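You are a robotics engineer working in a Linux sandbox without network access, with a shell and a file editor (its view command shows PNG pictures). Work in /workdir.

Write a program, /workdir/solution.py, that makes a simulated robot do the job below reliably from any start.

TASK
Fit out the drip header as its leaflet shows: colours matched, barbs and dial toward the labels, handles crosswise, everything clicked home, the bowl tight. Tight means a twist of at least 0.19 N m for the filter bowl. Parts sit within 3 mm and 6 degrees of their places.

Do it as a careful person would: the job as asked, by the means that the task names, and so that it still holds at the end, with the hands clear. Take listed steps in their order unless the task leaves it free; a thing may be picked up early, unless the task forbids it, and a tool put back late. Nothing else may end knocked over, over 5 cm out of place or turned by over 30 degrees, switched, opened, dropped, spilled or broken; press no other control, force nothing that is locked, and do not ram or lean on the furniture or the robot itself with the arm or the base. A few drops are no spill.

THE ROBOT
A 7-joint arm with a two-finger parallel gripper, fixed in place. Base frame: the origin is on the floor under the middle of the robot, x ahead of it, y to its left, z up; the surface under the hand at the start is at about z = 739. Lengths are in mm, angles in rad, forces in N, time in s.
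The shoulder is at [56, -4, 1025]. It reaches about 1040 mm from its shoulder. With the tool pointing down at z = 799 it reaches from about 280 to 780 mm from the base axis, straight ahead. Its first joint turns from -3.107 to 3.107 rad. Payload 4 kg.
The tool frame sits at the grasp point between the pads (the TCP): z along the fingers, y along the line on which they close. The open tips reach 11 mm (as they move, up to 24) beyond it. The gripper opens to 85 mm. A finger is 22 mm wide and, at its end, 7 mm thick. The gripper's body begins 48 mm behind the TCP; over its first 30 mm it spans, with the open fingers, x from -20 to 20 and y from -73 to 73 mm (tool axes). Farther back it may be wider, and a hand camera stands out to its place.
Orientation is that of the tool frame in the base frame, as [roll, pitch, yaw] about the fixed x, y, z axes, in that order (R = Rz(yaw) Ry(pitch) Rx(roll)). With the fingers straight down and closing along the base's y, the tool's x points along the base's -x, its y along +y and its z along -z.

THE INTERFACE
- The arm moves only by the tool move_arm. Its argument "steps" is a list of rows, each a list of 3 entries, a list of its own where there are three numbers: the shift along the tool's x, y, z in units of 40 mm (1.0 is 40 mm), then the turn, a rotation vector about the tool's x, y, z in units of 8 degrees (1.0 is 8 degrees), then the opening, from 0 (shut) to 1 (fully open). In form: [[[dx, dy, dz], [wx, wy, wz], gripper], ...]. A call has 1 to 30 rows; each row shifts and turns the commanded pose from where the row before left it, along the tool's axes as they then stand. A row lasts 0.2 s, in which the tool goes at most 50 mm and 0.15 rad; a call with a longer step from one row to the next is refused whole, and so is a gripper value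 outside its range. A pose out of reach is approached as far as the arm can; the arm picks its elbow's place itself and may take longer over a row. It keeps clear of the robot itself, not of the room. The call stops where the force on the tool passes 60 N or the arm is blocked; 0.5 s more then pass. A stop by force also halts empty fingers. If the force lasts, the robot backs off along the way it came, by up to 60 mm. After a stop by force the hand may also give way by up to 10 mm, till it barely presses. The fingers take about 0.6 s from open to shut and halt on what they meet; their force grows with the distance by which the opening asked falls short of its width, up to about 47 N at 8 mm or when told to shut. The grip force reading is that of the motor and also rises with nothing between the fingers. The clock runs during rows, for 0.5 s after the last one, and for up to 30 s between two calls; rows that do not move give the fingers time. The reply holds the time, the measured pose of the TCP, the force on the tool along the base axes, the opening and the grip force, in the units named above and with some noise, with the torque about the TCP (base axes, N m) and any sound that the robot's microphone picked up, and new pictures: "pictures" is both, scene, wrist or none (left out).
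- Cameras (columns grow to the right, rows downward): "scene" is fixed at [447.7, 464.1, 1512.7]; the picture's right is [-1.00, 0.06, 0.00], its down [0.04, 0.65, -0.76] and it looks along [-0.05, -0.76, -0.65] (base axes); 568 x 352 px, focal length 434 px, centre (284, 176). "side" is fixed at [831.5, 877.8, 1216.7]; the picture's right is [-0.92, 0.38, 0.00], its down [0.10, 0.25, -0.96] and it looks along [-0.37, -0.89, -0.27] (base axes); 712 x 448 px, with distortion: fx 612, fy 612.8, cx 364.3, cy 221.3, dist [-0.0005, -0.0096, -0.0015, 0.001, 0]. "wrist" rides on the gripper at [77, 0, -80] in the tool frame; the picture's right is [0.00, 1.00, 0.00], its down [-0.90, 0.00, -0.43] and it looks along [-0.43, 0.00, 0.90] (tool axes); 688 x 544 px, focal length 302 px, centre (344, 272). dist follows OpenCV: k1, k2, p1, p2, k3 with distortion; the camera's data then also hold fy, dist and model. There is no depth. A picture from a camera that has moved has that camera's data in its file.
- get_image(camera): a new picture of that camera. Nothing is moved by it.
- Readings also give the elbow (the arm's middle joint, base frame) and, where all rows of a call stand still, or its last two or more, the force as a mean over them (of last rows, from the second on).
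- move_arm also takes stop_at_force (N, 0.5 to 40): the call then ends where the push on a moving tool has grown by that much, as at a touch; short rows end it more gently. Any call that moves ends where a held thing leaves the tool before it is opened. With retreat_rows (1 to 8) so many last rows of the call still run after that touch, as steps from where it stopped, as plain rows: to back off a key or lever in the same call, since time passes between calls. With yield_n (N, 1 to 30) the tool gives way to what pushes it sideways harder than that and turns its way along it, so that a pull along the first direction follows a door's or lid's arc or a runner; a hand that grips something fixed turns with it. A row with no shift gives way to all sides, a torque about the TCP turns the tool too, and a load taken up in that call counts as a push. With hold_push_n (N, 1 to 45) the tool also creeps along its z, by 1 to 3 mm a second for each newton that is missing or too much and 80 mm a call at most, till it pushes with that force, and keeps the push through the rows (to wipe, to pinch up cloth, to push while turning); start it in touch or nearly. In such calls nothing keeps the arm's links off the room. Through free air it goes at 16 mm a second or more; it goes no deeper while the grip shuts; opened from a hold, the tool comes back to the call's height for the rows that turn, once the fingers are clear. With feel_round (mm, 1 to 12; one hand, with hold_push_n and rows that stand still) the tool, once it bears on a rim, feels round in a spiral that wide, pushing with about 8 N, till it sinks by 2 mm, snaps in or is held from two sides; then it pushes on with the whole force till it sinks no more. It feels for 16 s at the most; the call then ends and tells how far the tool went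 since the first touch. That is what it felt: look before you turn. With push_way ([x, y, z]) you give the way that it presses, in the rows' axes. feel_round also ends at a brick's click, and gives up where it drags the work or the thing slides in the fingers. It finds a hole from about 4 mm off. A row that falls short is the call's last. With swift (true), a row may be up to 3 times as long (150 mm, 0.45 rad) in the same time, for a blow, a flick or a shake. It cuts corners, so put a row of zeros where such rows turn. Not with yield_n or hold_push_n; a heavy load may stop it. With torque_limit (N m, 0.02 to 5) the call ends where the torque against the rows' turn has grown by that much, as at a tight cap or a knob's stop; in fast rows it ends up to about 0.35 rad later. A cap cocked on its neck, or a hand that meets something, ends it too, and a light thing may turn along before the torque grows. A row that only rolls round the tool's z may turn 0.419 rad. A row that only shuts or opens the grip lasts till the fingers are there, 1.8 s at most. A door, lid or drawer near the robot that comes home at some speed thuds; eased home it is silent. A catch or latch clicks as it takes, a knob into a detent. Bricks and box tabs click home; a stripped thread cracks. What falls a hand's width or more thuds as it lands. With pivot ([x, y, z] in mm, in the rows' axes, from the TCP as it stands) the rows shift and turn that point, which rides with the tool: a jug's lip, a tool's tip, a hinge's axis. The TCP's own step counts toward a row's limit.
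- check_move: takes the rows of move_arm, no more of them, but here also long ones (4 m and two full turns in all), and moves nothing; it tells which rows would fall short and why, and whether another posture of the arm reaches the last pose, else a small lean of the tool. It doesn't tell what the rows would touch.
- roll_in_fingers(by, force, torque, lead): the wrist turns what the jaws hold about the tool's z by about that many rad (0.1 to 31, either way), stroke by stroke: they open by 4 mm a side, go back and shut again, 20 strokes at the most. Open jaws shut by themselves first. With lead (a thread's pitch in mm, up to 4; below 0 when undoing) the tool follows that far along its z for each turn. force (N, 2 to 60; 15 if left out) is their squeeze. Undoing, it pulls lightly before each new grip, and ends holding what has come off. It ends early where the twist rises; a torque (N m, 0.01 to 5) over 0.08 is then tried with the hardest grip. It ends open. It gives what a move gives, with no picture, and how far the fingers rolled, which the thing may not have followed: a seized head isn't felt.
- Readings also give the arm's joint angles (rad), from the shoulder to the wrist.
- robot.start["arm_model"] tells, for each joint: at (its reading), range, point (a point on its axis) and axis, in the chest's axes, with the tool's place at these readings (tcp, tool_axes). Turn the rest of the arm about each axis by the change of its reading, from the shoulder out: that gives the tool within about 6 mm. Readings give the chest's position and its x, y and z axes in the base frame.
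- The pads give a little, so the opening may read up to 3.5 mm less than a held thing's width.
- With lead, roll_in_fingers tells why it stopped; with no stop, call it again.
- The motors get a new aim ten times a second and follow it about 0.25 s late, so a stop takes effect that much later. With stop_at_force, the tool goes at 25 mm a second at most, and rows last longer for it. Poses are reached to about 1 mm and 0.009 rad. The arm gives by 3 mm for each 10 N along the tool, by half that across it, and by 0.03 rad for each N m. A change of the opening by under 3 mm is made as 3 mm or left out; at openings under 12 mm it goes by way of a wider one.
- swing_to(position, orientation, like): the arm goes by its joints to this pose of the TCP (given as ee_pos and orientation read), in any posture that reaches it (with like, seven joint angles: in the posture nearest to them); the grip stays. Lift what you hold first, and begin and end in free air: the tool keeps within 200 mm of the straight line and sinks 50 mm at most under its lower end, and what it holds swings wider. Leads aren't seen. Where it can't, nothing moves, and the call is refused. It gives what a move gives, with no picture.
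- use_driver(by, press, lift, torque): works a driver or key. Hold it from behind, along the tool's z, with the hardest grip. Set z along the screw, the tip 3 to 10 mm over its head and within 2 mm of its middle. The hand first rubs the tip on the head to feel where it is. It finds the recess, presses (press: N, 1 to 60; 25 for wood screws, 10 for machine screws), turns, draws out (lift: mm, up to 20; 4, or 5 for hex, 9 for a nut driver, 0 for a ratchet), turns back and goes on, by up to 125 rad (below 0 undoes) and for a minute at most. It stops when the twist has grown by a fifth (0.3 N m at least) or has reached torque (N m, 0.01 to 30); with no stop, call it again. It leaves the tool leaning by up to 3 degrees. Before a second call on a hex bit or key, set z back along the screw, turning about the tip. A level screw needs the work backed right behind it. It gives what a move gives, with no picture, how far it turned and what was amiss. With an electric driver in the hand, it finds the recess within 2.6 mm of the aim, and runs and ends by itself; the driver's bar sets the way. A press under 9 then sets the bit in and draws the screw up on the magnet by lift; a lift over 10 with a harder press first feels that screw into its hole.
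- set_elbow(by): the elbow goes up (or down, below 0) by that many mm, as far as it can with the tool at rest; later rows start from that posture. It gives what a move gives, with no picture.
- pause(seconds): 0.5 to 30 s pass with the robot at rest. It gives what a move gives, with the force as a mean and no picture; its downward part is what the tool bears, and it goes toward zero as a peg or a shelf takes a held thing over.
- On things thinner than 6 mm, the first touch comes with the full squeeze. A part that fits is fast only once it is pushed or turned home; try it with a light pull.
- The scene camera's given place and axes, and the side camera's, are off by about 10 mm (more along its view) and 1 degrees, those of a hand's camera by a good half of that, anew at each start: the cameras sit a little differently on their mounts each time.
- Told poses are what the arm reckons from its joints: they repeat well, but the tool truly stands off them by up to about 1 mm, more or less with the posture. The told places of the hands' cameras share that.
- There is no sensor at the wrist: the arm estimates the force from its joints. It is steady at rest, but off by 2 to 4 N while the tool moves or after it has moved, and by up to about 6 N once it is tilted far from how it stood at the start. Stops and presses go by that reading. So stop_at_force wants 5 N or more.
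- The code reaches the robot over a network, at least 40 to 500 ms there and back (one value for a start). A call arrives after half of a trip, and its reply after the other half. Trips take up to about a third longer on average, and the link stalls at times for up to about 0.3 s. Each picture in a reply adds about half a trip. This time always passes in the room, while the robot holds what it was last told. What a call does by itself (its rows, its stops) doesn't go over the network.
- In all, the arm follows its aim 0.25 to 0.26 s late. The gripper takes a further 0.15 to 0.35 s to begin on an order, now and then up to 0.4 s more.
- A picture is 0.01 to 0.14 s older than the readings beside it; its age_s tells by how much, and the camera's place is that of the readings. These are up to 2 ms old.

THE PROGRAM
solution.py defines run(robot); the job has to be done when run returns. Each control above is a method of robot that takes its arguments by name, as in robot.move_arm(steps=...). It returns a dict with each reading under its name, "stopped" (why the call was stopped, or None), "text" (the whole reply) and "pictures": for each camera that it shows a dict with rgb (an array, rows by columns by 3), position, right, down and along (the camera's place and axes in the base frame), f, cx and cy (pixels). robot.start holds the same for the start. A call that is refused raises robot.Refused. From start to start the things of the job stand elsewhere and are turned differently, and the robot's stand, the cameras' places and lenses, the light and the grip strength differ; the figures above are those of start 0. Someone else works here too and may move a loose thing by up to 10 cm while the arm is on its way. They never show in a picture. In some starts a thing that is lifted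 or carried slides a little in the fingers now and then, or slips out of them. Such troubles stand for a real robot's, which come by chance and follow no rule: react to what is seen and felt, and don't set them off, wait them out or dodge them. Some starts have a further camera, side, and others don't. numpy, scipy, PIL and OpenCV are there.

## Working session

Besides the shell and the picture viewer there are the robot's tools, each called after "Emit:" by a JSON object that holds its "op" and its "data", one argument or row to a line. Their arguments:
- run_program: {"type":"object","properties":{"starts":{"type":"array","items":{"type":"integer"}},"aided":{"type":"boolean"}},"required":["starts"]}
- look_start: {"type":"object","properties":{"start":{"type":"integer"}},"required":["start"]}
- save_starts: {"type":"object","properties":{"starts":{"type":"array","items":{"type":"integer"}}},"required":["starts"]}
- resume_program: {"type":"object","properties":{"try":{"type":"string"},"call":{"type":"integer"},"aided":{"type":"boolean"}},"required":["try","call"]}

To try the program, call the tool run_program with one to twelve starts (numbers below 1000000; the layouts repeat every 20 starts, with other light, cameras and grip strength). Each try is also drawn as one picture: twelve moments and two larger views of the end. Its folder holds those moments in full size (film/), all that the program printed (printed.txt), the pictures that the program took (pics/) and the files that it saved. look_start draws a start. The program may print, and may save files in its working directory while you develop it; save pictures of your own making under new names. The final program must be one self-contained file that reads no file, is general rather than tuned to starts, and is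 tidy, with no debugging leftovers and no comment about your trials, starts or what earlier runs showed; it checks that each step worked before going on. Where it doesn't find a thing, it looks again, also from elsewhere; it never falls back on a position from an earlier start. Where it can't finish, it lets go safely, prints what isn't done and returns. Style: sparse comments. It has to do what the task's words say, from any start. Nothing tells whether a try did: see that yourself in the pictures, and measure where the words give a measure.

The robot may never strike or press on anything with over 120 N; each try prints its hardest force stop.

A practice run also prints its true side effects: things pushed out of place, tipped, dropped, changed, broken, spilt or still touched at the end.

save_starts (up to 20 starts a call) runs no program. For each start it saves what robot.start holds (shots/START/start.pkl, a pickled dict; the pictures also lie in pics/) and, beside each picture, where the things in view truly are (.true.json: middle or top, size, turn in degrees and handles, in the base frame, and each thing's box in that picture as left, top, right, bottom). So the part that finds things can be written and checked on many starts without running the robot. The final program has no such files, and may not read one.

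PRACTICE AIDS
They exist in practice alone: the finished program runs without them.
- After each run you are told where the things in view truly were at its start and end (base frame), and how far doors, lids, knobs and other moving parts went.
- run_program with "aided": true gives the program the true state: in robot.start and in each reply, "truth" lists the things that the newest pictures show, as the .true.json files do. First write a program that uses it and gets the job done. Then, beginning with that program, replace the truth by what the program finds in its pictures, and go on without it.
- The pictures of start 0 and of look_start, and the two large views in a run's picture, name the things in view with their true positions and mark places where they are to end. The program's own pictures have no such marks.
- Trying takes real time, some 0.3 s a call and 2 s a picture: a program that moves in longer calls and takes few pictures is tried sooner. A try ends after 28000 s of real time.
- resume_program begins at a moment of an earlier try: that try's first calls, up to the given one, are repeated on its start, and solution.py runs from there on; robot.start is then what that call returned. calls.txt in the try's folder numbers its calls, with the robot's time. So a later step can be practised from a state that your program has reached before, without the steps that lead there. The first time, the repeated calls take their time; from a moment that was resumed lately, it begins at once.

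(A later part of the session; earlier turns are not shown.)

```bash
cd /workdir; ls; ls src dev; wc -l src/*
```

```text
dev
pics
runs
shots
solution.py
src
src_v1
src_v2
start0
state_0.pkl
dev:
L.py
blk.py
build.py
cal004.pkl
cal004b.pkl
cal_0.pkl
cal_10.pkl
cal_13.pkl
cal_14.pkl
cal_21.pkl
cal_22.pkl
cal_23.pkl
cal_24.pkl
cal_27.pkl
cal_28.pkl
cal_29.pkl
cal_30.pkl
cal_31.pkl
cal_32.pkl
cal_35.pkl
cal_36.pkl
cal_37.pkl
cal_38.pkl
cal_39.pkl
cal_5.pkl
cal_6.pkl
data.py
dims.py
drop_0.pkl
drop_13.pkl
drop_14.pkl
drop_5.pkl
ds.py
ev.py
ev.sh
fake.py
h_data.py
h_log.py
h_run.py
h_short.py
h_survey.py
h_x1.py
hdr0.py
hdr1.py
hdr2.py
lg.sh
masks.py
mc.py
mcs.sh
mcv.py
mkpairs.py
mkscene.py
mont.py
pairs.py
pairs_011.pkl
rp.py
scene_0.pkl
scene_10.pkl
scene_13.pkl
scene_14.pkl
scene_21.pkl
scene_22.pkl
scene_23.pkl
scene_24.pkl
scene_27.pkl
scene_28.pkl
scene_29.pkl
scene_30.pkl
scene_31.pkl
scene_32.pkl
scene_35.pkl
scene_36.pkl
scene_37.pkl
scene_38.pkl
scene_39.pkl
scene_5.pkl
scene_6.pkl
show.py
sim.py
t_cal.py
t_scene.py
u.py
why.py
x.py

src:
00_base.py
10_arm.py
12_move.py
15_solid.py
16_hand.py
20_view.py
25_fit.py
30_header.py
35_parts.py
40_scene.py
45_slide.py
50_grasp.py
55_pilot.py
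60_survey.py
65_plan.py
70_job.py
    91 src/00_base.py
    83 src/10_arm.py
    63 src/12_move.py
    50 src/15_solid.py
    56 src/16_hand.py
   159 src/20_view.py
   109 src/25_fit.py
   114 src/30_header.py
   208 src/35_parts.py
   264 src/40_scene.py
    36 src/45_slide.py
    79 src/50_grasp.py
   111 src/55_pilot.py
    51 src/60_survey.py
   177 src/65_plan.py
   367 src/70_job.py
  2018 total
```

```bash
cd /workdir; cat src/00_base.py src/10_arm.py src/12_move.py src/15_solid.py src/16_hand.py
```

```text
"""Fits out the drip header: cartridges, taps, handles, gauge, spine, disc pack and bowl, in the leaflet's order.

Lengths are in mm and angles in rad. A pose is a 4x4 matrix in the base frame unless it says otherwise.
"""
import collections
import contextlib
import functools
import itertools

import cv2
import numpy as np
from scipy.linalg import block_diag
from scipy.spatial import ConvexHull
from scipy.spatial.distance import cdist
from scipy.spatial.transform import Rotation

EX, EY, EZ = np.eye(3)
DEG = np.pi / 180
TABLE = 739.0


class Trouble(Exception):
    """A step did not work."""


def unit(v):
    v = np.asarray(v, float)
    return v / np.maximum(np.linalg.norm(v, axis=-1, keepdims=True), 1e-9)


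def rot(vector):
    return cv2.Rodrigues(np.asarray(vector, float))[0]


def rotvec(R):
    return cv2.Rodrigues(np.ascontiguousarray(R))[0][:, 0]


def pose(R=None, t=(0, 0, 0)):
    T = np.eye(4)
    T[:3, 3] = t
    if R is not None:
        T[:3, :3] = R
    return T


def inv(T):
    return pose(T[:3, :3].T, -T[:3, :3].T @ T[:3, 3])


def apply(T, points):
    return np.asarray(points, float) @ T[:3, :3].T + T[:3, 3]


def shifted(T, by):
    return pose(T[:3, :3], T[:3, 3] + by)


def turn(angle, axis=EZ):
    return pose(rot(angle * np.asarray(axis, float)))


def nudge(six):
    return pose(rot(six[3:]), six[:3])


def between(A, B, share):
    return pose(rot(share * rotvec(B[:3, :3] @ A[:3, :3].T)) @ A[:3, :3], A[:3, 3] + share * (B[:3, 3] - A[:3, 3]))


def wrap(angle, period=2 * np.pi):
    return (angle + period / 2) % period - period / 2


def heading(v):
    return float(np.arctan2(v[1], v[0]))


def level(angle):
    return np.array([np.cos(angle), np.sin(angle), 0.0])


def angle_between(a, b):
    return float(np.arccos(np.clip(unit(a) @ unit(b), -1, 1)))


def frame(z, y, t=(0, 0, 0)):
    """The pose with this z axis whose y axis lies nearest to the one given."""
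    z = unit(z)
    x = unit(np.cross(y, z))
    return pose(np.column_stack([x, np.cross(z, x), z]), t)


class Kinematics:
    """The arm's joints: where a posture puts the tool, and the postures that reach a tool pose."""
    UPPER, FORE, HAND = 420.8, 314.3, 309.5
    SWIVELS = np.linspace(-0.9, 0.9, 7)

    def __init__(self, start):
        model = start['arm_model']
        chest = pose(np.array(start['chest axes']).T, start['chest position'])
        self.rest = np.array(model['at'])
        self.range = np.array(model['range'])
        self.points = apply(chest, model['point'])
        self.axes = unit(np.array(model['axis']) @ chest[:3, :3].T)
        self.tool = chest @ pose(np.array(model['tool_axes']).T, model['tcp'])
        self.shoulder = np.array([*self.points[0, :2], self.points[1, 2]])

    def chain(self, q):
        """The tool's pose and its Jacobian, in metres and rad."""
        T, points, axes = np.eye(4), [], []
        for point, axis, change in zip(self.points, self.axes, q - self.rest):
            points.append(apply(T, point))
            axes.append(T[:3, :3] @ axis)
            R = rot(axis * change)
            T = T @ pose(R, point - R @ point)
        T = T @ self.tool
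        return T, np.hstack([np.cross(axes, T[:3, 3] - points) / 1000, axes]).T

    def forward(self, q):
        return self.chain(q)[0]

    def track(self, q, goal):
        """The posture that a straight move from this one ends in, or None where it can't be made."""
        for _ in range(40):
            T, J = self.chain(q)
            error = np.concatenate([(goal[:3, 3] - T[:3, 3]) / 1000, rotvec(goal[:3, :3] @ T[:3, :3].T)])
            if np.abs(error).max() < 3e-4:
                return q if q[3] > 0.14 else None
            step = J.T @ np.linalg.solve(J @ J.T + 1e-6 * np.eye(6), error)
            q = q + step * min(1, 0.15 / np.abs(step).max())
            if (q < self.range[:, 0]).any() or (q > self.range[:, 1]).any():
                return None
        return None

    def postures(self, poses):
        """For each pose, rough joint angles at each swivel of the elbow and either way of the wrist, and their strain."""
        line = poses[:, None, :3, 3] - self.HAND * poses[:, None, :3, 2] - self.shoulder
        reach = np.linalg.norm(line, axis=-1, keepdims=True)
        along, span = line / reach, reach.clip(120, self.UPPER + self.FORE - 0.1)
        up = unit(EZ - along * along[..., 2:])
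        a = (self.UPPER ** 2 - self.FORE ** 2 + span ** 2) / (2 * span)
        out = np.cos(self.SWIVELS)[:, None] * up + np.sin(self.SWIVELS)[:, None] * np.cross(along, up)
        upper = (a * along + np.sqrt(self.UPPER ** 2 - a ** 2) * out) / self.UPPER
        ahead = np.where((upper * along)[..., :2].sum(-1) < 0, -1, 1)
        q1, q2 = np.arctan2(ahead * upper[..., 1], ahead * upper[..., 0]), ahead * np.arccos(upper[..., 2].clip(-1, 1))
        R = self._zy(q1, q2)
        fore = np.einsum('...ji,...j->...i', R, unit(line - self.UPPER * upper))
        q3, q4 = -np.arctan2(fore[..., 1], fore[..., 0]), np.arccos(fore[..., 2].clip(-1, 1))
        M = (R @ self._zy(-q3, q4)).swapaxes(-1, -2) @ (poses[:, None, :3, :3] * [-1, -1, 1])
        q5, q7 = -np.arctan2(M[..., 1, 2], M[..., 0, 2]), -np.arctan2(M[..., 2, 1], -M[..., 2, 0])
        q6 = np.arccos(M[..., 2, 2].clip(-1, 1))
        q = np.concatenate([np.stack([q1, q2, q3, q4, q5, q6, q7], -1),
                            np.stack([q1, q2, q3, q4, wrap(q5 + np.pi), -q6, wrap(q7 + np.pi)], -1)], 1)
        margin = np.minimum(q - self.range[:, 0], self.range[:, 1] - q).min(-1)
        reach, singular = reach[..., 0], np.exp(-(q[..., 5] / 0.3) ** 2) * np.sin(q[..., 4]) ** 2
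        strain = (0.5 * np.tile(self.SWIVELS, 2) ** 2 + 0.05 * (q[..., 4] ** 2 + q[..., 2] ** 2) + 0.02 * q[..., 6] ** 2
                  + 12 * np.maximum(0.35 - margin, 0) ** 2 + np.maximum(reach - 710, 0) / 15 + 2 * singular)
        return q, np.where((margin > 0.04) & (reach < self.UPPER + self.FORE - 2), strain, np.inf)

    def easiest(self, *poses):
        """The least strained posture for the first pose from which straight moves reach the others, or None."""
        q, strain = self.postures(np.array(poses))
        worst = strain.max(0)
        for k in np.argsort(worst)[:np.isfinite(worst).sum()]:
            joints = self.track(q[0, k], poses[0])
            if joints is not None and all(self.track(joints, T) is not None for T in poses[1:]):
                return joints
        return None

    @staticmethod
    def _zy(a, b):
        ca, sa, cb, sb = np.cos(a), np.sin(a), np.cos(b), np.sin(b)
        return np.stack([ca * cb, -sa, ca * sb, sa * cb, ca, sa * sb, -sb, 0 * a, cb], -1).reshape(*a.shape, 3, 3)


class Arm:
    """Sends moves to the robot and keeps its newest readings."""

    def __init__(self, robot):
        self.robot, self.model = robot, Kinematics(robot.start)
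        self.opening, self.clicked = 1.0, False
        self.note(robot.start)

    def note(self, reply):
        self.tool = pose(Rotation.from_euler('xyz', reply['orientation']).as_matrix(), reply['ee_pos'])
        self.joints, self.gap = np.array(reply['joint angles']), reply['finger_gap']
        self.force, self.torque = np.array(reply['wrist_force']), np.array(reply['ft_torque'])
        self.stopped, self.text = reply.get('stopped'), reply.get('text', '')
        self.clicked |= any(line.startswith('heard') and ('snap' in line or 'click' in line) for line in self.text.splitlines())

    def call(self, name, **arguments):
        try:
            self.note(getattr(self.robot, name)(**arguments))
        except self.robot.Refused as refusal:
            raise Trouble(f'the robot refused a move: {refusal}') from refusal

    def follow(self, poses, **options):
        """Goes through these poses, one row each; False if the move was cut short."""
        steps = [inv(a) @ b for a, b in zip([self.tool, *poses], poses)]
        if max(np.linalg.norm(rotvec(T[:3, :3])) for T in steps) > 0.145:
            return self.follow([T for a, b in zip([self.tool, *poses], poses) for T in (between(a, b, 0.5), b)], **options)
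        rows = [[(T[:3, 3] / 40).tolist(), (rotvec(T[:3, :3]) / (8 * DEG)).tolist(), self.opening] for T in steps]
        for first in range(0, len(rows), 30):
            self.call('move_arm', steps=rows[first:first + 30], pictures='none', **options)
            if self.stopped:
                return False
        return True

    def line(self, goal, stride=25.0, **options):
        step = inv(self.tool) @ goal
        count = int(max(np.linalg.norm(step[:3, 3]) / stride, np.linalg.norm(rotvec(step[:3, :3])) / 0.1)) + 1
        return self.follow([between(self.tool, goal, (k + 1) / count) for k in range(count)], **options)

    def rise(self, height, stride=25.0):
        return self.line(shifted(self.tool, height * EZ), stride)

    def settle(self, goal, within=0.5):
        """Takes up what the joints' friction left of a move."""
        for _ in range(3):
            error = inv(self.tool) @ goal
            if np.linalg.norm(error[:3, 3]) < within and np.linalg.norm(rotvec(error[:3, :3])) < 0.012:
                break
            self.line(goal)

    def rest(self, rows=1, **options):
        return self.follow([self.tool] * rows, **options)

    def set_gap(self, gap):
        self.opening = float(np.clip(gap / 85, 0, 1))
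        self.rest()

    def swing(self, joints):
        T = self.model.forward(joints)
        self.call('swing_to', position=T[:3, 3].tolist(), like=joints.tolist(),
                  orientation=Rotation.from_matrix(T[:3, :3]).as_euler('xyz').tolist())
        return not self.stopped


class Solid:
    """A convex piece of one colour, kept as its corners and its face planes."""

    def __init__(self, corners, colour, planes=None):
        self.corners, self.colour = np.asarray(corners, float), colour
        self.planes = np.unique(ConvexHull(self.corners).equations.round(5), axis=0) if planes is None else planes
        self.middle = (self.corners.max(0) + self.corners.min(0)) / 2
        self.radius = np.linalg.norm(self.corners - self.middle, axis=1).max()

    def at(self, T):
        return Solid(apply(T, self.corners), self.colour, self.planes @ inv(T))

    def distance(self, points):
        """Never more than the true distance; below zero inside."""
        return (points @ self.planes[:, :3].T + self.planes[:, 3]).max(-1)

    def may_hide(self, points, origin):
        return (np.vstack([points, origin]) @ self.planes[:, :3].T + self.planes[:, 3]).min(0).max() < -2

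    def crossing(self, origin, points):
        """Where rays from the origin enter, in units of the way to each point; infinite for a miss."""
        slope = (points - origin) @ self.planes[:, :3].T
        height = self.planes[:, :3] @ origin + self.planes[:, 3]
        t = -height / np.where(np.abs(slope) < 1e-9, 1e-9, slope)
        enter, leave = np.where(slope < 0, t, 0).max(1), np.where(slope >= 0, t, np.inf).min(1)
        return np.where(enter < leave, enter, np.inf)


def box(x, y, z, colour):
    return Solid(list(itertools.product(x, y, z)), colour)


def lathe(profile, colour, sides=24, phase=0.0):
    """The solid swept by (radius, height) pairs round the z axis."""
    angles = phase + np.arange(sides) * 2 * np.pi / sides
    return Solid([(r * np.cos(a), r * np.sin(a), z) for r, z in profile for a in angles], colour)


def rod(radius, low, high, colour, sides=24, phase=0.0):
    return lathe([(radius, low), (radius, high)], colour, sides, phase)


def placed(solids, T):
    return [solid.at(T) for solid in solids]


def middle_of(solids):
    return max(solids, key=lambda solid: solid.radius).middle


BODY = np.array([(0, y, -66, 20) for y in (-22, 0, 22)] + [(0, y, -88, 30) for y in (-16, 16)]
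                + [(0, 0, z, 41) for z in (-112, -140, -170)] + [(0, 0, z, 50) for z in (-205, -245, -285, -310)]
                + [(80, y, -95, 23) for y in (-10, 10)] + [(55, 0, -110, 20), (-42, 0, -92, 19), (-42, 0, -108, 19)]
                + [(x, y, -148, 20) for x in (45, 63) for y in (-30, 0, 30)], float)
PALM = box((-32, 32), (-38, 38), (-90, -58), 'black')


def fingertip(gap):
    """How far the tips reach beyond the TCP."""
    return np.sqrt(56.7 ** 2 - (gap / 2 - 5.5) ** 2) - 32


def finger_shapes(gap):
    """The side view (y, z) of a finger and of its links, each with its half width."""
    y, z = gap / 2, fingertip(gap)
    pad = [(y, z), (y + 7, z), (y + 13, z - 6), (y + 13, z - 38), (y, z - 38)]
    links = [(y + 1, z - 43), (y + 13, z - 38), (y + 31, z - 44), (63 + gap / 10, -56 - gap / 4), (7, -77)]
    return (np.array(pad), 11), (np.array(links), 19)


@functools.cache
def finger_solids(gap):
    return [Solid([(x, side * y, z) for x in (-half, half) for y, z in shape], 'black')
            for shape, half in finger_shapes(gap) for side in (-1, 1)]


@functools.cache
def hand_balls(gap):
    """Balls (x, y, z, radius) that cover the hand; the fingers are covered by bare points."""
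    points = []
    for shape, half in finger_shapes(gap):
        for a, b in zip(shape, np.roll(shape, -1, 0)):
            edge = np.linspace(a, b, int(np.linalg.norm(b - a) / (0.65 * half)) + 1, endpoint=False)
            points += [(x, side * y, z, 0) for y, z in edge for x in np.linspace(-half, half, 4) for side in (-1, 1)]
    return np.vstack([points, BODY])


def balls_round(solids):
    return np.array([(*corner, 0) for solid in solids for corner in solid.corners[::1 + len(solid.corners) // 32]]
                    + [(*solid.middle, -solid.distance(solid.middle)) for solid in solids])


def clearance(T, balls, solids, enough=30.0):
    """The least distance from balls that ride on this pose to any of the solids."""
    centres, least = apply(T, balls[:, :3]), enough
    if not solids:
        return least
    middles, radii = np.array([s.middle for s in solids]), np.array([s.radius for s in solids])
    near = cdist(middles, centres) - balls[:, 3] - radii[:, None]
    for k in np.flatnonzero(near.min(1) < enough):
        close = near[k] < least
        if close.any():
            least = min(least, (solids[k].distance(centres[close]) - balls[close, 3]).min())
    return least
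```

```bash
cd /workdir; cat src/20_view.py src/25_fit.py src/30_header.py
```

```text
MOUNT = pose(np.array([[0, -0.9021, -0.4314], [1, 0, 0], [0, -0.4314, 0.9021]]), (77.0, 0.0, -79.7))
COLOURS = ('red', 'green', 'yellow', 'blue')
# Weights on white-balanced RGB that are high on a material and low on what lies round it.
CONTRAST = {'red': (1, -0.5, -0.5), 'green': (-1, 1.5, -0.5), 'yellow': (0.3, 0.7, -1), 'blue': (-0.5, -0.5, 1),
            'orange': (1.2, -0.4, -0.8), 'wood': (2, -0.5, -1.5), 'black': (-0.45, -0.33, -0.2),
            'white': (0.2, 0.33, 0.45), 'pale': (0.2, 0.33, 0.45), 'grey': (-2.6, -0.3, 2.6)}
# Materials that can't be told apart where they meet. Pale is white that may lie in shade.
KIN = collections.defaultdict(tuple, {a: pair for pair in (('black', 'grey'), ('white', 'pale'), ('wood', 'orange')) for a in pair})


def alike(a, b):
    return a == b or a in KIN[b]


def fill(canvas, pixels, value):
    if len(pixels):
        cv2.fillConvexPoly(canvas, cv2.convexHull(np.rint(pixels.clip(-20000, 20000) * 8).astype(np.int32)), value, shift=3)


class View:
    """One picture of the hand camera, white-balanced on the table top."""

    def __init__(self, picture, gap, eye, scene=None):
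        told = pose(np.column_stack([picture['right'], picture['down'], picture['along']]), picture['position'])
        self.tool = told @ inv(MOUNT)
        self.gap, self.f, self.centre = gap, picture['f'], np.array([picture['cx'], picture['cy']]) - 0.5
        self.raw = picture['rgb']
        self.size = np.array(self.raw.shape[1::-1])
        self.set_eye(eye)
        self.balance(scene)

    def set_eye(self, eye):
        self.eye = eye
        self.camera = self.tool @ eye
        self.origin = self.camera[:3, 3]
        self.fingers = placed([*finger_solids(round(self.gap)), PALM], self.tool)
        self.hand = self.paint(self.fingers, 3)

    def balance(self, scene):
        """Divides the picture by a smooth one of the bare table."""
        logs = np.log(cv2.resize(self.raw, None, fx=1 / 8, fy=1 / 8, interpolation=cv2.INTER_AREA) + 0.5)
        v, u = np.meshgrid(*(np.linspace(-1, 1, n) for n in logs.shape[:2]), indexing='ij')
        terms = np.stack([1 + 0 * u, u, v, u * u, u * v, v * v], -1)
        pixels = (np.stack([u, v], -1) + 1) / 2 * (self.size - 8) + 4
        free = ~self.read(self.hand, pixels)
        if scene:
            bare = scene.on_table(self.on_level(pixels, TABLE)) & ~self.read(self.paint(scene.solids(), 4), pixels)
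            free &= bare | ((free & bare).sum() < 30)
        base = np.log(scene.white) if scene and scene.white is not None else np.median(logs[free & (scene is not None or v < 0.3)], 0)
        weights = np.zeros((6, 3))
        for tint, light in ((0.06, 0.6), (0.045, 0.5), (0.03, 0.4), (0.025, 0.3)):
            off = logs - base - terms @ weights
            plain = free & (np.abs(off - off.mean(-1, keepdims=True)).max(-1) < tint) & (np.abs(off.mean(-1)) < light)
            A = terms[plain]
            weights = np.linalg.solve(A.T @ A + np.diag([3, 15, 15, 40, 40, 40]), A.T @ (logs[plain] - base))
        field = np.exp(base + terms @ weights).astype(np.float32)
        self.white, self.masks = np.median(field[free], 0), {}
        self.image = cv2.GaussianBlur(self.raw / cv2.resize(field, tuple(self.size)), (0, 0), 0.6)

    def project(self, points, camera=None):
        camera = self.camera if camera is None else camera
        local = (np.asarray(points, float) - camera[:3, 3]) @ camera[:3, :3]
        return local[..., :2] / np.maximum(local[..., 2:], 5.0) * self.f + self.centre

    def on_level(self, pixels, z):
        flat = (np.asarray(pixels, float) - self.centre) / self.f
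        rays = flat @ self.camera[:3, :2].T + self.camera[:3, 2]
        return self.origin + rays * ((z - self.origin[2]) / np.minimum(rays[..., 2:], -0.02))

    def inside(self, pixels, border=3):
        return ((pixels >= border) & (pixels < self.size - 1 - border)).all(-1)

    def read(self, image, pixels):
        at = np.clip(np.rint(pixels), 0, self.size - 1).astype(int)
        return image[at[..., 1], at[..., 0]]

    def cast(self, solid):
        """Pixels whose hull is the picture of a solid, also of one that reaches behind the camera."""
        corners, depth = solid.corners, (solid.corners - self.origin) @ self.camera[:3, 2] - 15
        ahead = depth > 0
        if not ahead.all():
            share = (depth[ahead, None] / (depth[ahead, None] - depth[~ahead]))[..., None]
            corners = np.vstack([corners[ahead], *(corners[ahead, None] * (1 - share) + corners[~ahead] * share)])
        return self.project(corners)

    def paint(self, solids, grow=0):
        """The pixels that these solids cover."""
        canvas = np.zeros(self.raw.shape[:2], np.uint8)
        for solid in solids:
            fill(canvas, self.cast(solid), 1)
        return cv2.dilate(canvas, np.ones((2 * grow + 1,) * 2)) > 0

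    def mask(self, colour, loose=False):
        """Where a material plainly shows; if loose, where it may lie in glare or shade."""
        if not self.masks:
            hue, sat, value = cv2.split(cv2.cvtColor(cv2.GaussianBlur(self.image, (0, 0), 0.6), cv2.COLOR_RGB2HSV))
            vivid, cold = sat * value > 0.09, (hue > 185) & (hue < 260)
            red, green, yellow = (hue > 340) | (hue < 10), (hue > 105) & (hue < 175), (hue > 37) & (hue < 62)
            brown = (hue >= 10) & (hue <= 37)
            grey = cold & (sat > 0.06) & (sat <= 0.47) & (value < 1.3)
            black = (sat <= 0.47) & ((cold & (sat > 0.06) & (value < 0.85)) | (value < 0.27))
            white = (sat < 0.3) & ((cold & (sat > 0.045) & (value > 0.95)) | ((value > 1.3) & (cold | (sat < 0.06))))
            dull = grey | black | ((sat < 0.12) & (value < 0.7))
            masks = {'red': (red & (sat > 0.42) & vivid, red & (sat > 0.2)),
                     'green': (green & (sat > 0.25) & (sat * value > 0.06), (hue > 90) & (hue < 190) & (sat > 0.1)),
                     'yellow': (yellow & (sat > 0.46) & vivid, (hue > 30) & (hue < 66) & (sat > 0.27)),
                     'blue': (cold & (sat > 0.47) & vivid, cold & (sat > 0.25)),
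                     'orange': ((hue > 5) & (hue < 32) & (sat > 0.6) & vivid, (red | brown) & (sat > 0.3)),
                     'wood': (brown & (sat > 0.2) & (sat * value < 0.5), (red | (hue < 25)) & (sat > 0.07)),
                     'grey': (grey, dull), 'black': (black, dull),
                     'white': (white, (sat < 0.12) & cold), 'pale': (white, (sat < 0.22) | grey)}
            self.masks = {name: sure.view(np.uint8) + (sure | maybe | (value < 0.4)) for name, (sure, maybe) in masks.items()}
        return self.masks[colour] > 1 - loose

    def blobs(self, mask, least):
        """The pixels of each connected patch of at least this many."""
        count, labels, stats, _ = cv2.connectedComponentsWithStats(mask.astype(np.uint8), connectivity=8)
        found = []
        for k in np.flatnonzero(stats[1:count, 4] >= least) + 1:
            x, y, w, h = stats[k, :4]
            found.append(np.argwhere(labels[y:y + h, x:x + w] == k)[:, ::-1] + [x, y])
        return found

    def edges(self, pixels, normals, colour, reach):
        """Where the colour ends along each outward normal, and how sharply."""
        steps = np.arange(-reach - 2, reach + 2.1, 0.5)
        along = normals[:, ::-1] * [1, -1]
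        spots = (pixels[:, None] + normals[:, None] * steps[:, None]).astype(np.float32)
        profile = sum(cv2.remap(self.image, spots + (k * along[:, None]).astype(np.float32), None, cv2.INTER_LINEAR,
                                borderMode=cv2.BORDER_REPLICATE) for k in (-1.2, 0, 1.2)) @ CONTRAST[colour] / 3
        drop = (profile[:, :-6] + profile[:, 1:-5] + profile[:, 2:-4]
                - profile[:, 4:-2] - profile[:, 5:-1] - profile[:, 6:]) / 3
        steps = steps[3:-3]
        peak = np.zeros_like(drop, bool)
        peak[:, 1:-1] = (drop[:, 1:-1] >= drop[:, :-2]) & (drop[:, 1:-1] > drop[:, 2:])
        best = np.argmax(np.where(peak, drop * np.exp(-0.7 * (steps / reach) ** 2), -1), 1).clip(1, len(steps) - 2)
        rows = np.arange(len(best))
        before, top, after = (drop[rows, best + k] for k in (-1, 0, 1))
        fine = 0.25 * (after - before) / np.maximum(2 * top - before - after, 1e-6)
        return pixels + normals * (steps[best] + fine.clip(-0.5, 0.5))[:, None], np.where(peak[rows, best], top, 0)


def solve(residuals, x, doubt, scale):
    """A robust Gauss-Newton step for unknowns whose prior about zero has this covariance; returns the new one too."""
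    probe, prior = np.minimum(np.sqrt(np.diag(doubt)), 1.0) * 1e-3, np.linalg.inv(doubt)
    r, trust = residuals(x)
    J = np.column_stack([(residuals(x + step)[0] - r) / h for step, h in zip(np.diag(probe), probe)])
    change = np.zeros_like(x)
    for _ in range(4):
        weight = trust / (1 + ((r + J @ change) / scale) ** 2) ** 2
        H = J.T @ (J * weight[:, None]) + prior
        change = -np.linalg.solve(H, J.T @ (weight * r) + prior @ x)
    return x + change, np.linalg.inv(H)


def spread(*deviations):
    return np.diag(np.square(deviations))


def outline(view, solids, others=(), spacing=3.0):
    """Points on the visible outline of some solids, with their outward normals in the picture and their colours."""
    points, normals, owners = [], [], []
    for k, solid in enumerate(solids):
        flat = view.project(solid.corners)
        ring = cv2.convexHull(flat.astype(np.float32), returnPoints=False)[:, 0]
        sides = flat[np.roll(ring, -1)] - flat[ring]
        lengths = np.maximum(np.linalg.norm(sides, axis=1), 1e-6)
        ends = np.cumsum(lengths)
        count = int(np.clip(ends[-1] / spacing, 10, 70))
        way = (np.arange(count) + 0.5) * ends[-1] / count
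        side = np.searchsorted(ends, way)
        a, b = solid.corners[ring[side]], solid.corners[np.roll(ring, -1)[side]]
        share = 1 - (ends[side] - way) / lengths[side]
        share = share / np.linalg.norm(b - view.origin, axis=1) / (
            share / np.linalg.norm(b - view.origin, axis=1) + (1 - share) / np.linalg.norm(a - view.origin, axis=1))
        points.append(a + (b - a) * share[:, None])
        normals.append(sides[side, ::-1] * [1, -1] / lengths[side, None])
        owners.append(np.full(count, k))
    points, normals, owners = np.vstack(points), np.vstack(normals), np.concatenate(owners)
    colours = np.array([solid.colour for solid in solids])[owners]
    depth = (points - view.origin) @ view.camera[:3, 2]
    beyond = points + normals @ view.camera[:3, :2].T * (2.5 * depth / view.f)[:, None]
    seen = view.inside(view.project(points), 5) & (depth > 30)
    own = np.ones(len(points), bool)
    for k, solid in enumerate(solids):
        hit = np.where(owners == k, np.inf, solid.crossing(view.origin, beyond))
        plain = np.isin(colours, (solid.colour, *KIN[solid.colour], 'black', 'grey'))
        own &= ~((hit < 1 - 1 / depth) | (np.isfinite(hit) & plain))
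        own &= (owners == k) | (solid.crossing(view.origin, points) > 1 - 1 / depth)
    rays = unit(points - view.origin)
    for solid in others:
        to_solid = solid.middle - view.origin
        if (np.linalg.norm(np.cross(rays, to_solid), axis=1) < solid.radius + 5).any():
            hit = np.minimum(solid.crossing(view.origin, beyond), solid.crossing(view.origin, points))
            seen &= ~((hit < 1) | (np.isfinite(hit) & np.isin(colours, (solid.colour, *KIN[solid.colour]))))
    keep = own & seen
    return points[keep], normals[keep], colours[keep], keep.sum() / max(own.sum(), 1)


def find_outline(view, points, normals, colours, reach):
    pixels = view.project(points)
    found, strength = pixels.copy(), np.zeros(len(pixels))
    for colour in set(colours):
        mine = colours == colour
        found[mine], strength[mine] = view.edges(pixels[mine], normals[mine], colour, reach)
    return found, np.clip(strength / 0.12 - 0.3, 0, 1)


def refine(sights, solids, T, doubt, reaches=(5, 3, 2)):
    """Moves solids from this pose onto their outline in each (view, other solids).

    The doubt is the covariance of a shift and a turn about their middle, in the base axes; the new one is returned.
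    """
    pivot = pose(t=apply(T, middle_of(solids)))
    base, x = inv(pivot) @ T, np.zeros(7)
    prior = block_diag(doubt, 0.5 ** 2)  # the last unknown is the blur's share in the outline, in pixels
    for reach in reaches:
        now, data = pivot @ nudge(x[:6]), []
        for view, others in sights:
            points, normals, colours, _ = outline(view, placed(solids, now @ base), others)
            if len(points):
                data.append((view, apply(inv(now), points), normals, *find_outline(view, points, normals, colours, reach)))
        if not data:
            break

        def residuals(x):
            moved = pivot @ nudge(x[:6])
            gaps = [((view.project(apply(moved, local)) - found) * normals).sum(1) + x[6]
                    for view, local, normals, found, _ in data]
            return np.concatenate(gaps), np.concatenate([trust for *_, trust in data]) * min(1.0, 3 / reach)

        x, doubt = solve(residuals, x, prior, max(0.5 * reach, 1.0))
    return pivot @ nudge(x[:6]) @ base, doubt[:6, :6]


def agreement(view, solids, others=()):
    """How well the picture shows these solids (0 to 1), and the share of their outline that is in sight."""
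    points, normals, colours, share = outline(view, solids, others, 2.0)
    if len(points) < 6:
        return 0.0, 0.0
    pixels = view.project(points)
    found, trust = find_outline(view, points, normals, colours, 3)
    slack = np.clip(0.8 * view.f / np.linalg.norm(points - view.origin, axis=1), 1.3, 2.2)
    sharp = trust * np.exp(-0.5 * (np.linalg.norm(found - pixels, axis=1) / slack) ** 2)
    filled = np.zeros(len(points))
    for colour in set(colours):
        mine = colours == colour
        filled[mine] = np.max([view.read(view.mask(colour, loose=True), pixels[mine] - k * normals[mine]) for k in (2, 3.5)], 0)
    return float(np.mean(sharp * (0.25 + 0.75 * filled))), share


def right_way_round(view, thing, T, others):
    """Whether the thing is dark where it should be, from -1 to 1; 0 where that can't be seen."""
    if not thing.shading:
        return 0.0
    levels = []
    for points, normals in (thing.shading.dark, thing.shading.light):
        points = apply(T, points)
        seen = ((unit(view.origin - points) * (normals @ T[:3, :3].T)).sum(1) > 0.4) & view.inside(view.project(points))
        for solid in others:
            if seen.any() and np.linalg.norm(np.cross(unit(points[0] - view.origin), solid.middle - view.origin)) < solid.radius + 60:
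                seen &= solid.crossing(view.origin, points) > 1
        if seen.mean() < 0.12:
            return 0.0
        levels.append(np.percentile(view.read(view.image, view.project(points[seen])).mean(1), thing.shading.percentile))
    return np.tanh((np.log((levels[1] + 0.01) / (levels[0] + 0.01)) - thing.shading.ratio) / 0.12)


# The header's frame lies on the table under the filter head: x along the pipe to the outlets, y away from the labels.
BOARD_TOP = 15.0
GAUGE_X = 68.0
OUTLET_X = (132.0, 196.0, 260.0, 324.0)
LABELS = [(x, -60.0, 28.0, 13.0) for x in OUTLET_X] + [(0.0, -60.0, 28.0, 10.0)]
ALONG_PIPE = pose(t=(0, 0, 35)) @ turn(np.pi / 2, EY)
HEADER = [box((-63, 362), (-76.5, 41.5), (0, BOARD_TOP), 'wood'),
          rod(18.5, -63, -42, 'blue', 12).at(ALONG_PIPE), rod(18.5, -42, 362, 'black', 12).at(ALONG_PIPE),
          rod(26, BOARD_TOP, 59, 'black', 16), rod(22, 59, 70, 'black', 16),
          rod(11, 50, 71, 'yellow', 12).at(pose(t=(GAUGE_X, 0, 0)))]
HEADER += [rod(radius, 40, top, 'black', 12).at(pose(t=(x, 0, 0))) for x in OUTLET_X for radius, top in ((18, 59), (12, 73))]
HEADER += [box((x - 5, x + 5), (-22, 22), (BOARD_TOP, 46), 'grey') for x in (42, 164, 292)]


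def label_points(label, inset, count=5):
    x, y, half_x, half_y = label
    grid = np.array(list(itertools.product(np.linspace(-1, 1, count), (-1, 0, 1))))
    return np.column_stack([grid * [half_x - inset, half_y - inset] + [x, y], np.full(len(grid), BOARD_TOP)])


def spot_header(view):
    """A rough pose of the header and the colours of its labels, or None."""
    patches = []
    for colour in COLOURS:
        closed = cv2.morphologyEx(view.mask(colour).astype(np.uint8), cv2.MORPH_CLOSE, np.ones((3, 3)))
        for pixels in view.blobs(closed, 60):
            flat = view.on_level(pixels, TABLE + BOARD_TOP)
            if 35 < max(cv2.minAreaRect(flat[:, :2].astype(np.float32))[1]) < 75:
                patches.append(flat.mean(0))
    inner = np.array([label_points(label, 3) for label in LABELS])
    wood = label_points((150, -35, 180, 6), 0, 15)
    best = (0.0, None, None)
    for a, b in itertools.permutations(patches, 2):
        span = np.linalg.norm(b - a)
        for i, j in itertools.combinations(range(4), 2):
            if abs(span / (OUTLET_X[j] - OUTLET_X[i]) - 1) > 0.12:
                continue
            T = turn(heading(b - a))
            T[:3, 3] = (a + b) / 2 - apply(T, [(OUTLET_X[i] + OUTLET_X[j]) / 2, LABELS[0][1], BOARD_TOP])
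            pixels = view.project(apply(T, inner))
            shares = np.array([view.read(view.mask(c), pixels[:4]).mean(1) for c in COLOURS])
            order = [COLOURS[k] for k in shares.argmax(0)]
            score = shares.max(0).sum() + view.read(view.mask('wood'), view.project(apply(T, wood))).mean()
            score += view.read(view.mask('white'), pixels[4]).mean()
            if len(set(order)) == 4 and shares.max(0).min() > 0.2 and score > best[0]:
                best = (score, T, order)
    return best[1:] if best[0] > 2.8 else None


def header_marks(colours):
    """Edges that tell where the header is: (points, tangents, colour), with the colour on the tangent's left."""
    marks = []
    for (x, y, half_x, half_y), colour in zip(LABELS, [*colours, 'white']):
        corners = np.array([(x + i * half_x, y + j * half_y, BOARD_TOP) for i, j in ((-1, -1), (1, -1), (1, 1), (-1, 1))])
        sides = np.roll(corners, -1, 0) - corners
        shares = np.linspace(0.15, 0.85, 6)[:, None, None]
        marks.append(((corners + shares * sides).reshape(-1, 3), np.tile(unit(sides), (6, 1)), colour))
    ring = np.array([level(a) for a in np.arange(20) * np.pi / 10])
    for x, z, radius in [(x, 73, 7.3) for x in OUTLET_X] + [(0, 70, 7.8), (GAUGE_X, 71, 5.3)]:
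        marks.append((ring * radius + [x, 0, z], np.cross(EZ, ring), 'black'))
    return marks


def find_marks(view, header, marks, reach):
    rows = []
    for spots, tangents, colour in marks:
        pixels = view.project(apply(header, spots))
        normals = unit(view.project(apply(header, spots + tangents)) - pixels)[:, ::-1] * [-1, 1]
        found, strength = view.edges(pixels, normals, colour, reach)
        seen = view.inside(pixels) & ~view.read(view.hand, pixels) & (colour != 'black' or reach < 5)
        rows.append((spots, found, normals, seen * (strength > 0.08) * 2.0))
    return [np.concatenate(column) for column in zip(*rows)]


def fit_marks(views, edges, header, scale):
    """The header's pose and the camera's place on the hand that explain these edges, and the share that they do."""
    def unpack(x):
        return shifted(header, (TABLE - header[2, 3]) * EZ) @ nudge([*x[:3], 0, 0, x[3]]), MOUNT @ nudge(x[4:])

    def residuals(x):
        where, eye = unpack(x)
        gaps = [((view.project(apply(where, spots), view.tool @ eye) - found) * normals).sum(1)
                for view, (spots, found, normals, _) in zip(views, edges)]
        return np.concatenate(gaps), np.concatenate([trust for *_, trust in edges])

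    x = np.zeros(10)
    for wide in (30, 5, scale):
        x, _ = solve(residuals, x, spread(20, 20, 0.2, 0.05, 6, 6, 12, 0.015, 0.015, 0.015), wide)
    gaps, trust = residuals(x)
    where, eye = unpack(x)
    for view in views:
        view.set_eye(eye)
    return where, eye, np.mean(np.abs(gaps[trust > 0]) < 1)


def calibrate(views, colours):
    """The header's pose, the camera's true place on the hand, and how well they fit; None without enough views."""
    marks, used, edges = header_marks(colours), [], []
    for view in views:
        spotted = spot_header(view)
        if spotted and spotted[1] == colours:
            header = spotted[0]
            for reach in (8, 5, 3):
                found = find_marks(view, header, marks, reach)
                header, _, share = fit_marks([view], [found], header, reach / 3)
            if share > 0.7:
                used.append(view)
                edges.append(found)
    if len(used) < 3:
        return None
    header = fit_marks(used, edges, header, 1.0)[0]
    return fit_marks(used, [find_marks(view, header, marks, 2.5) for view in used], header, 0.7)
```

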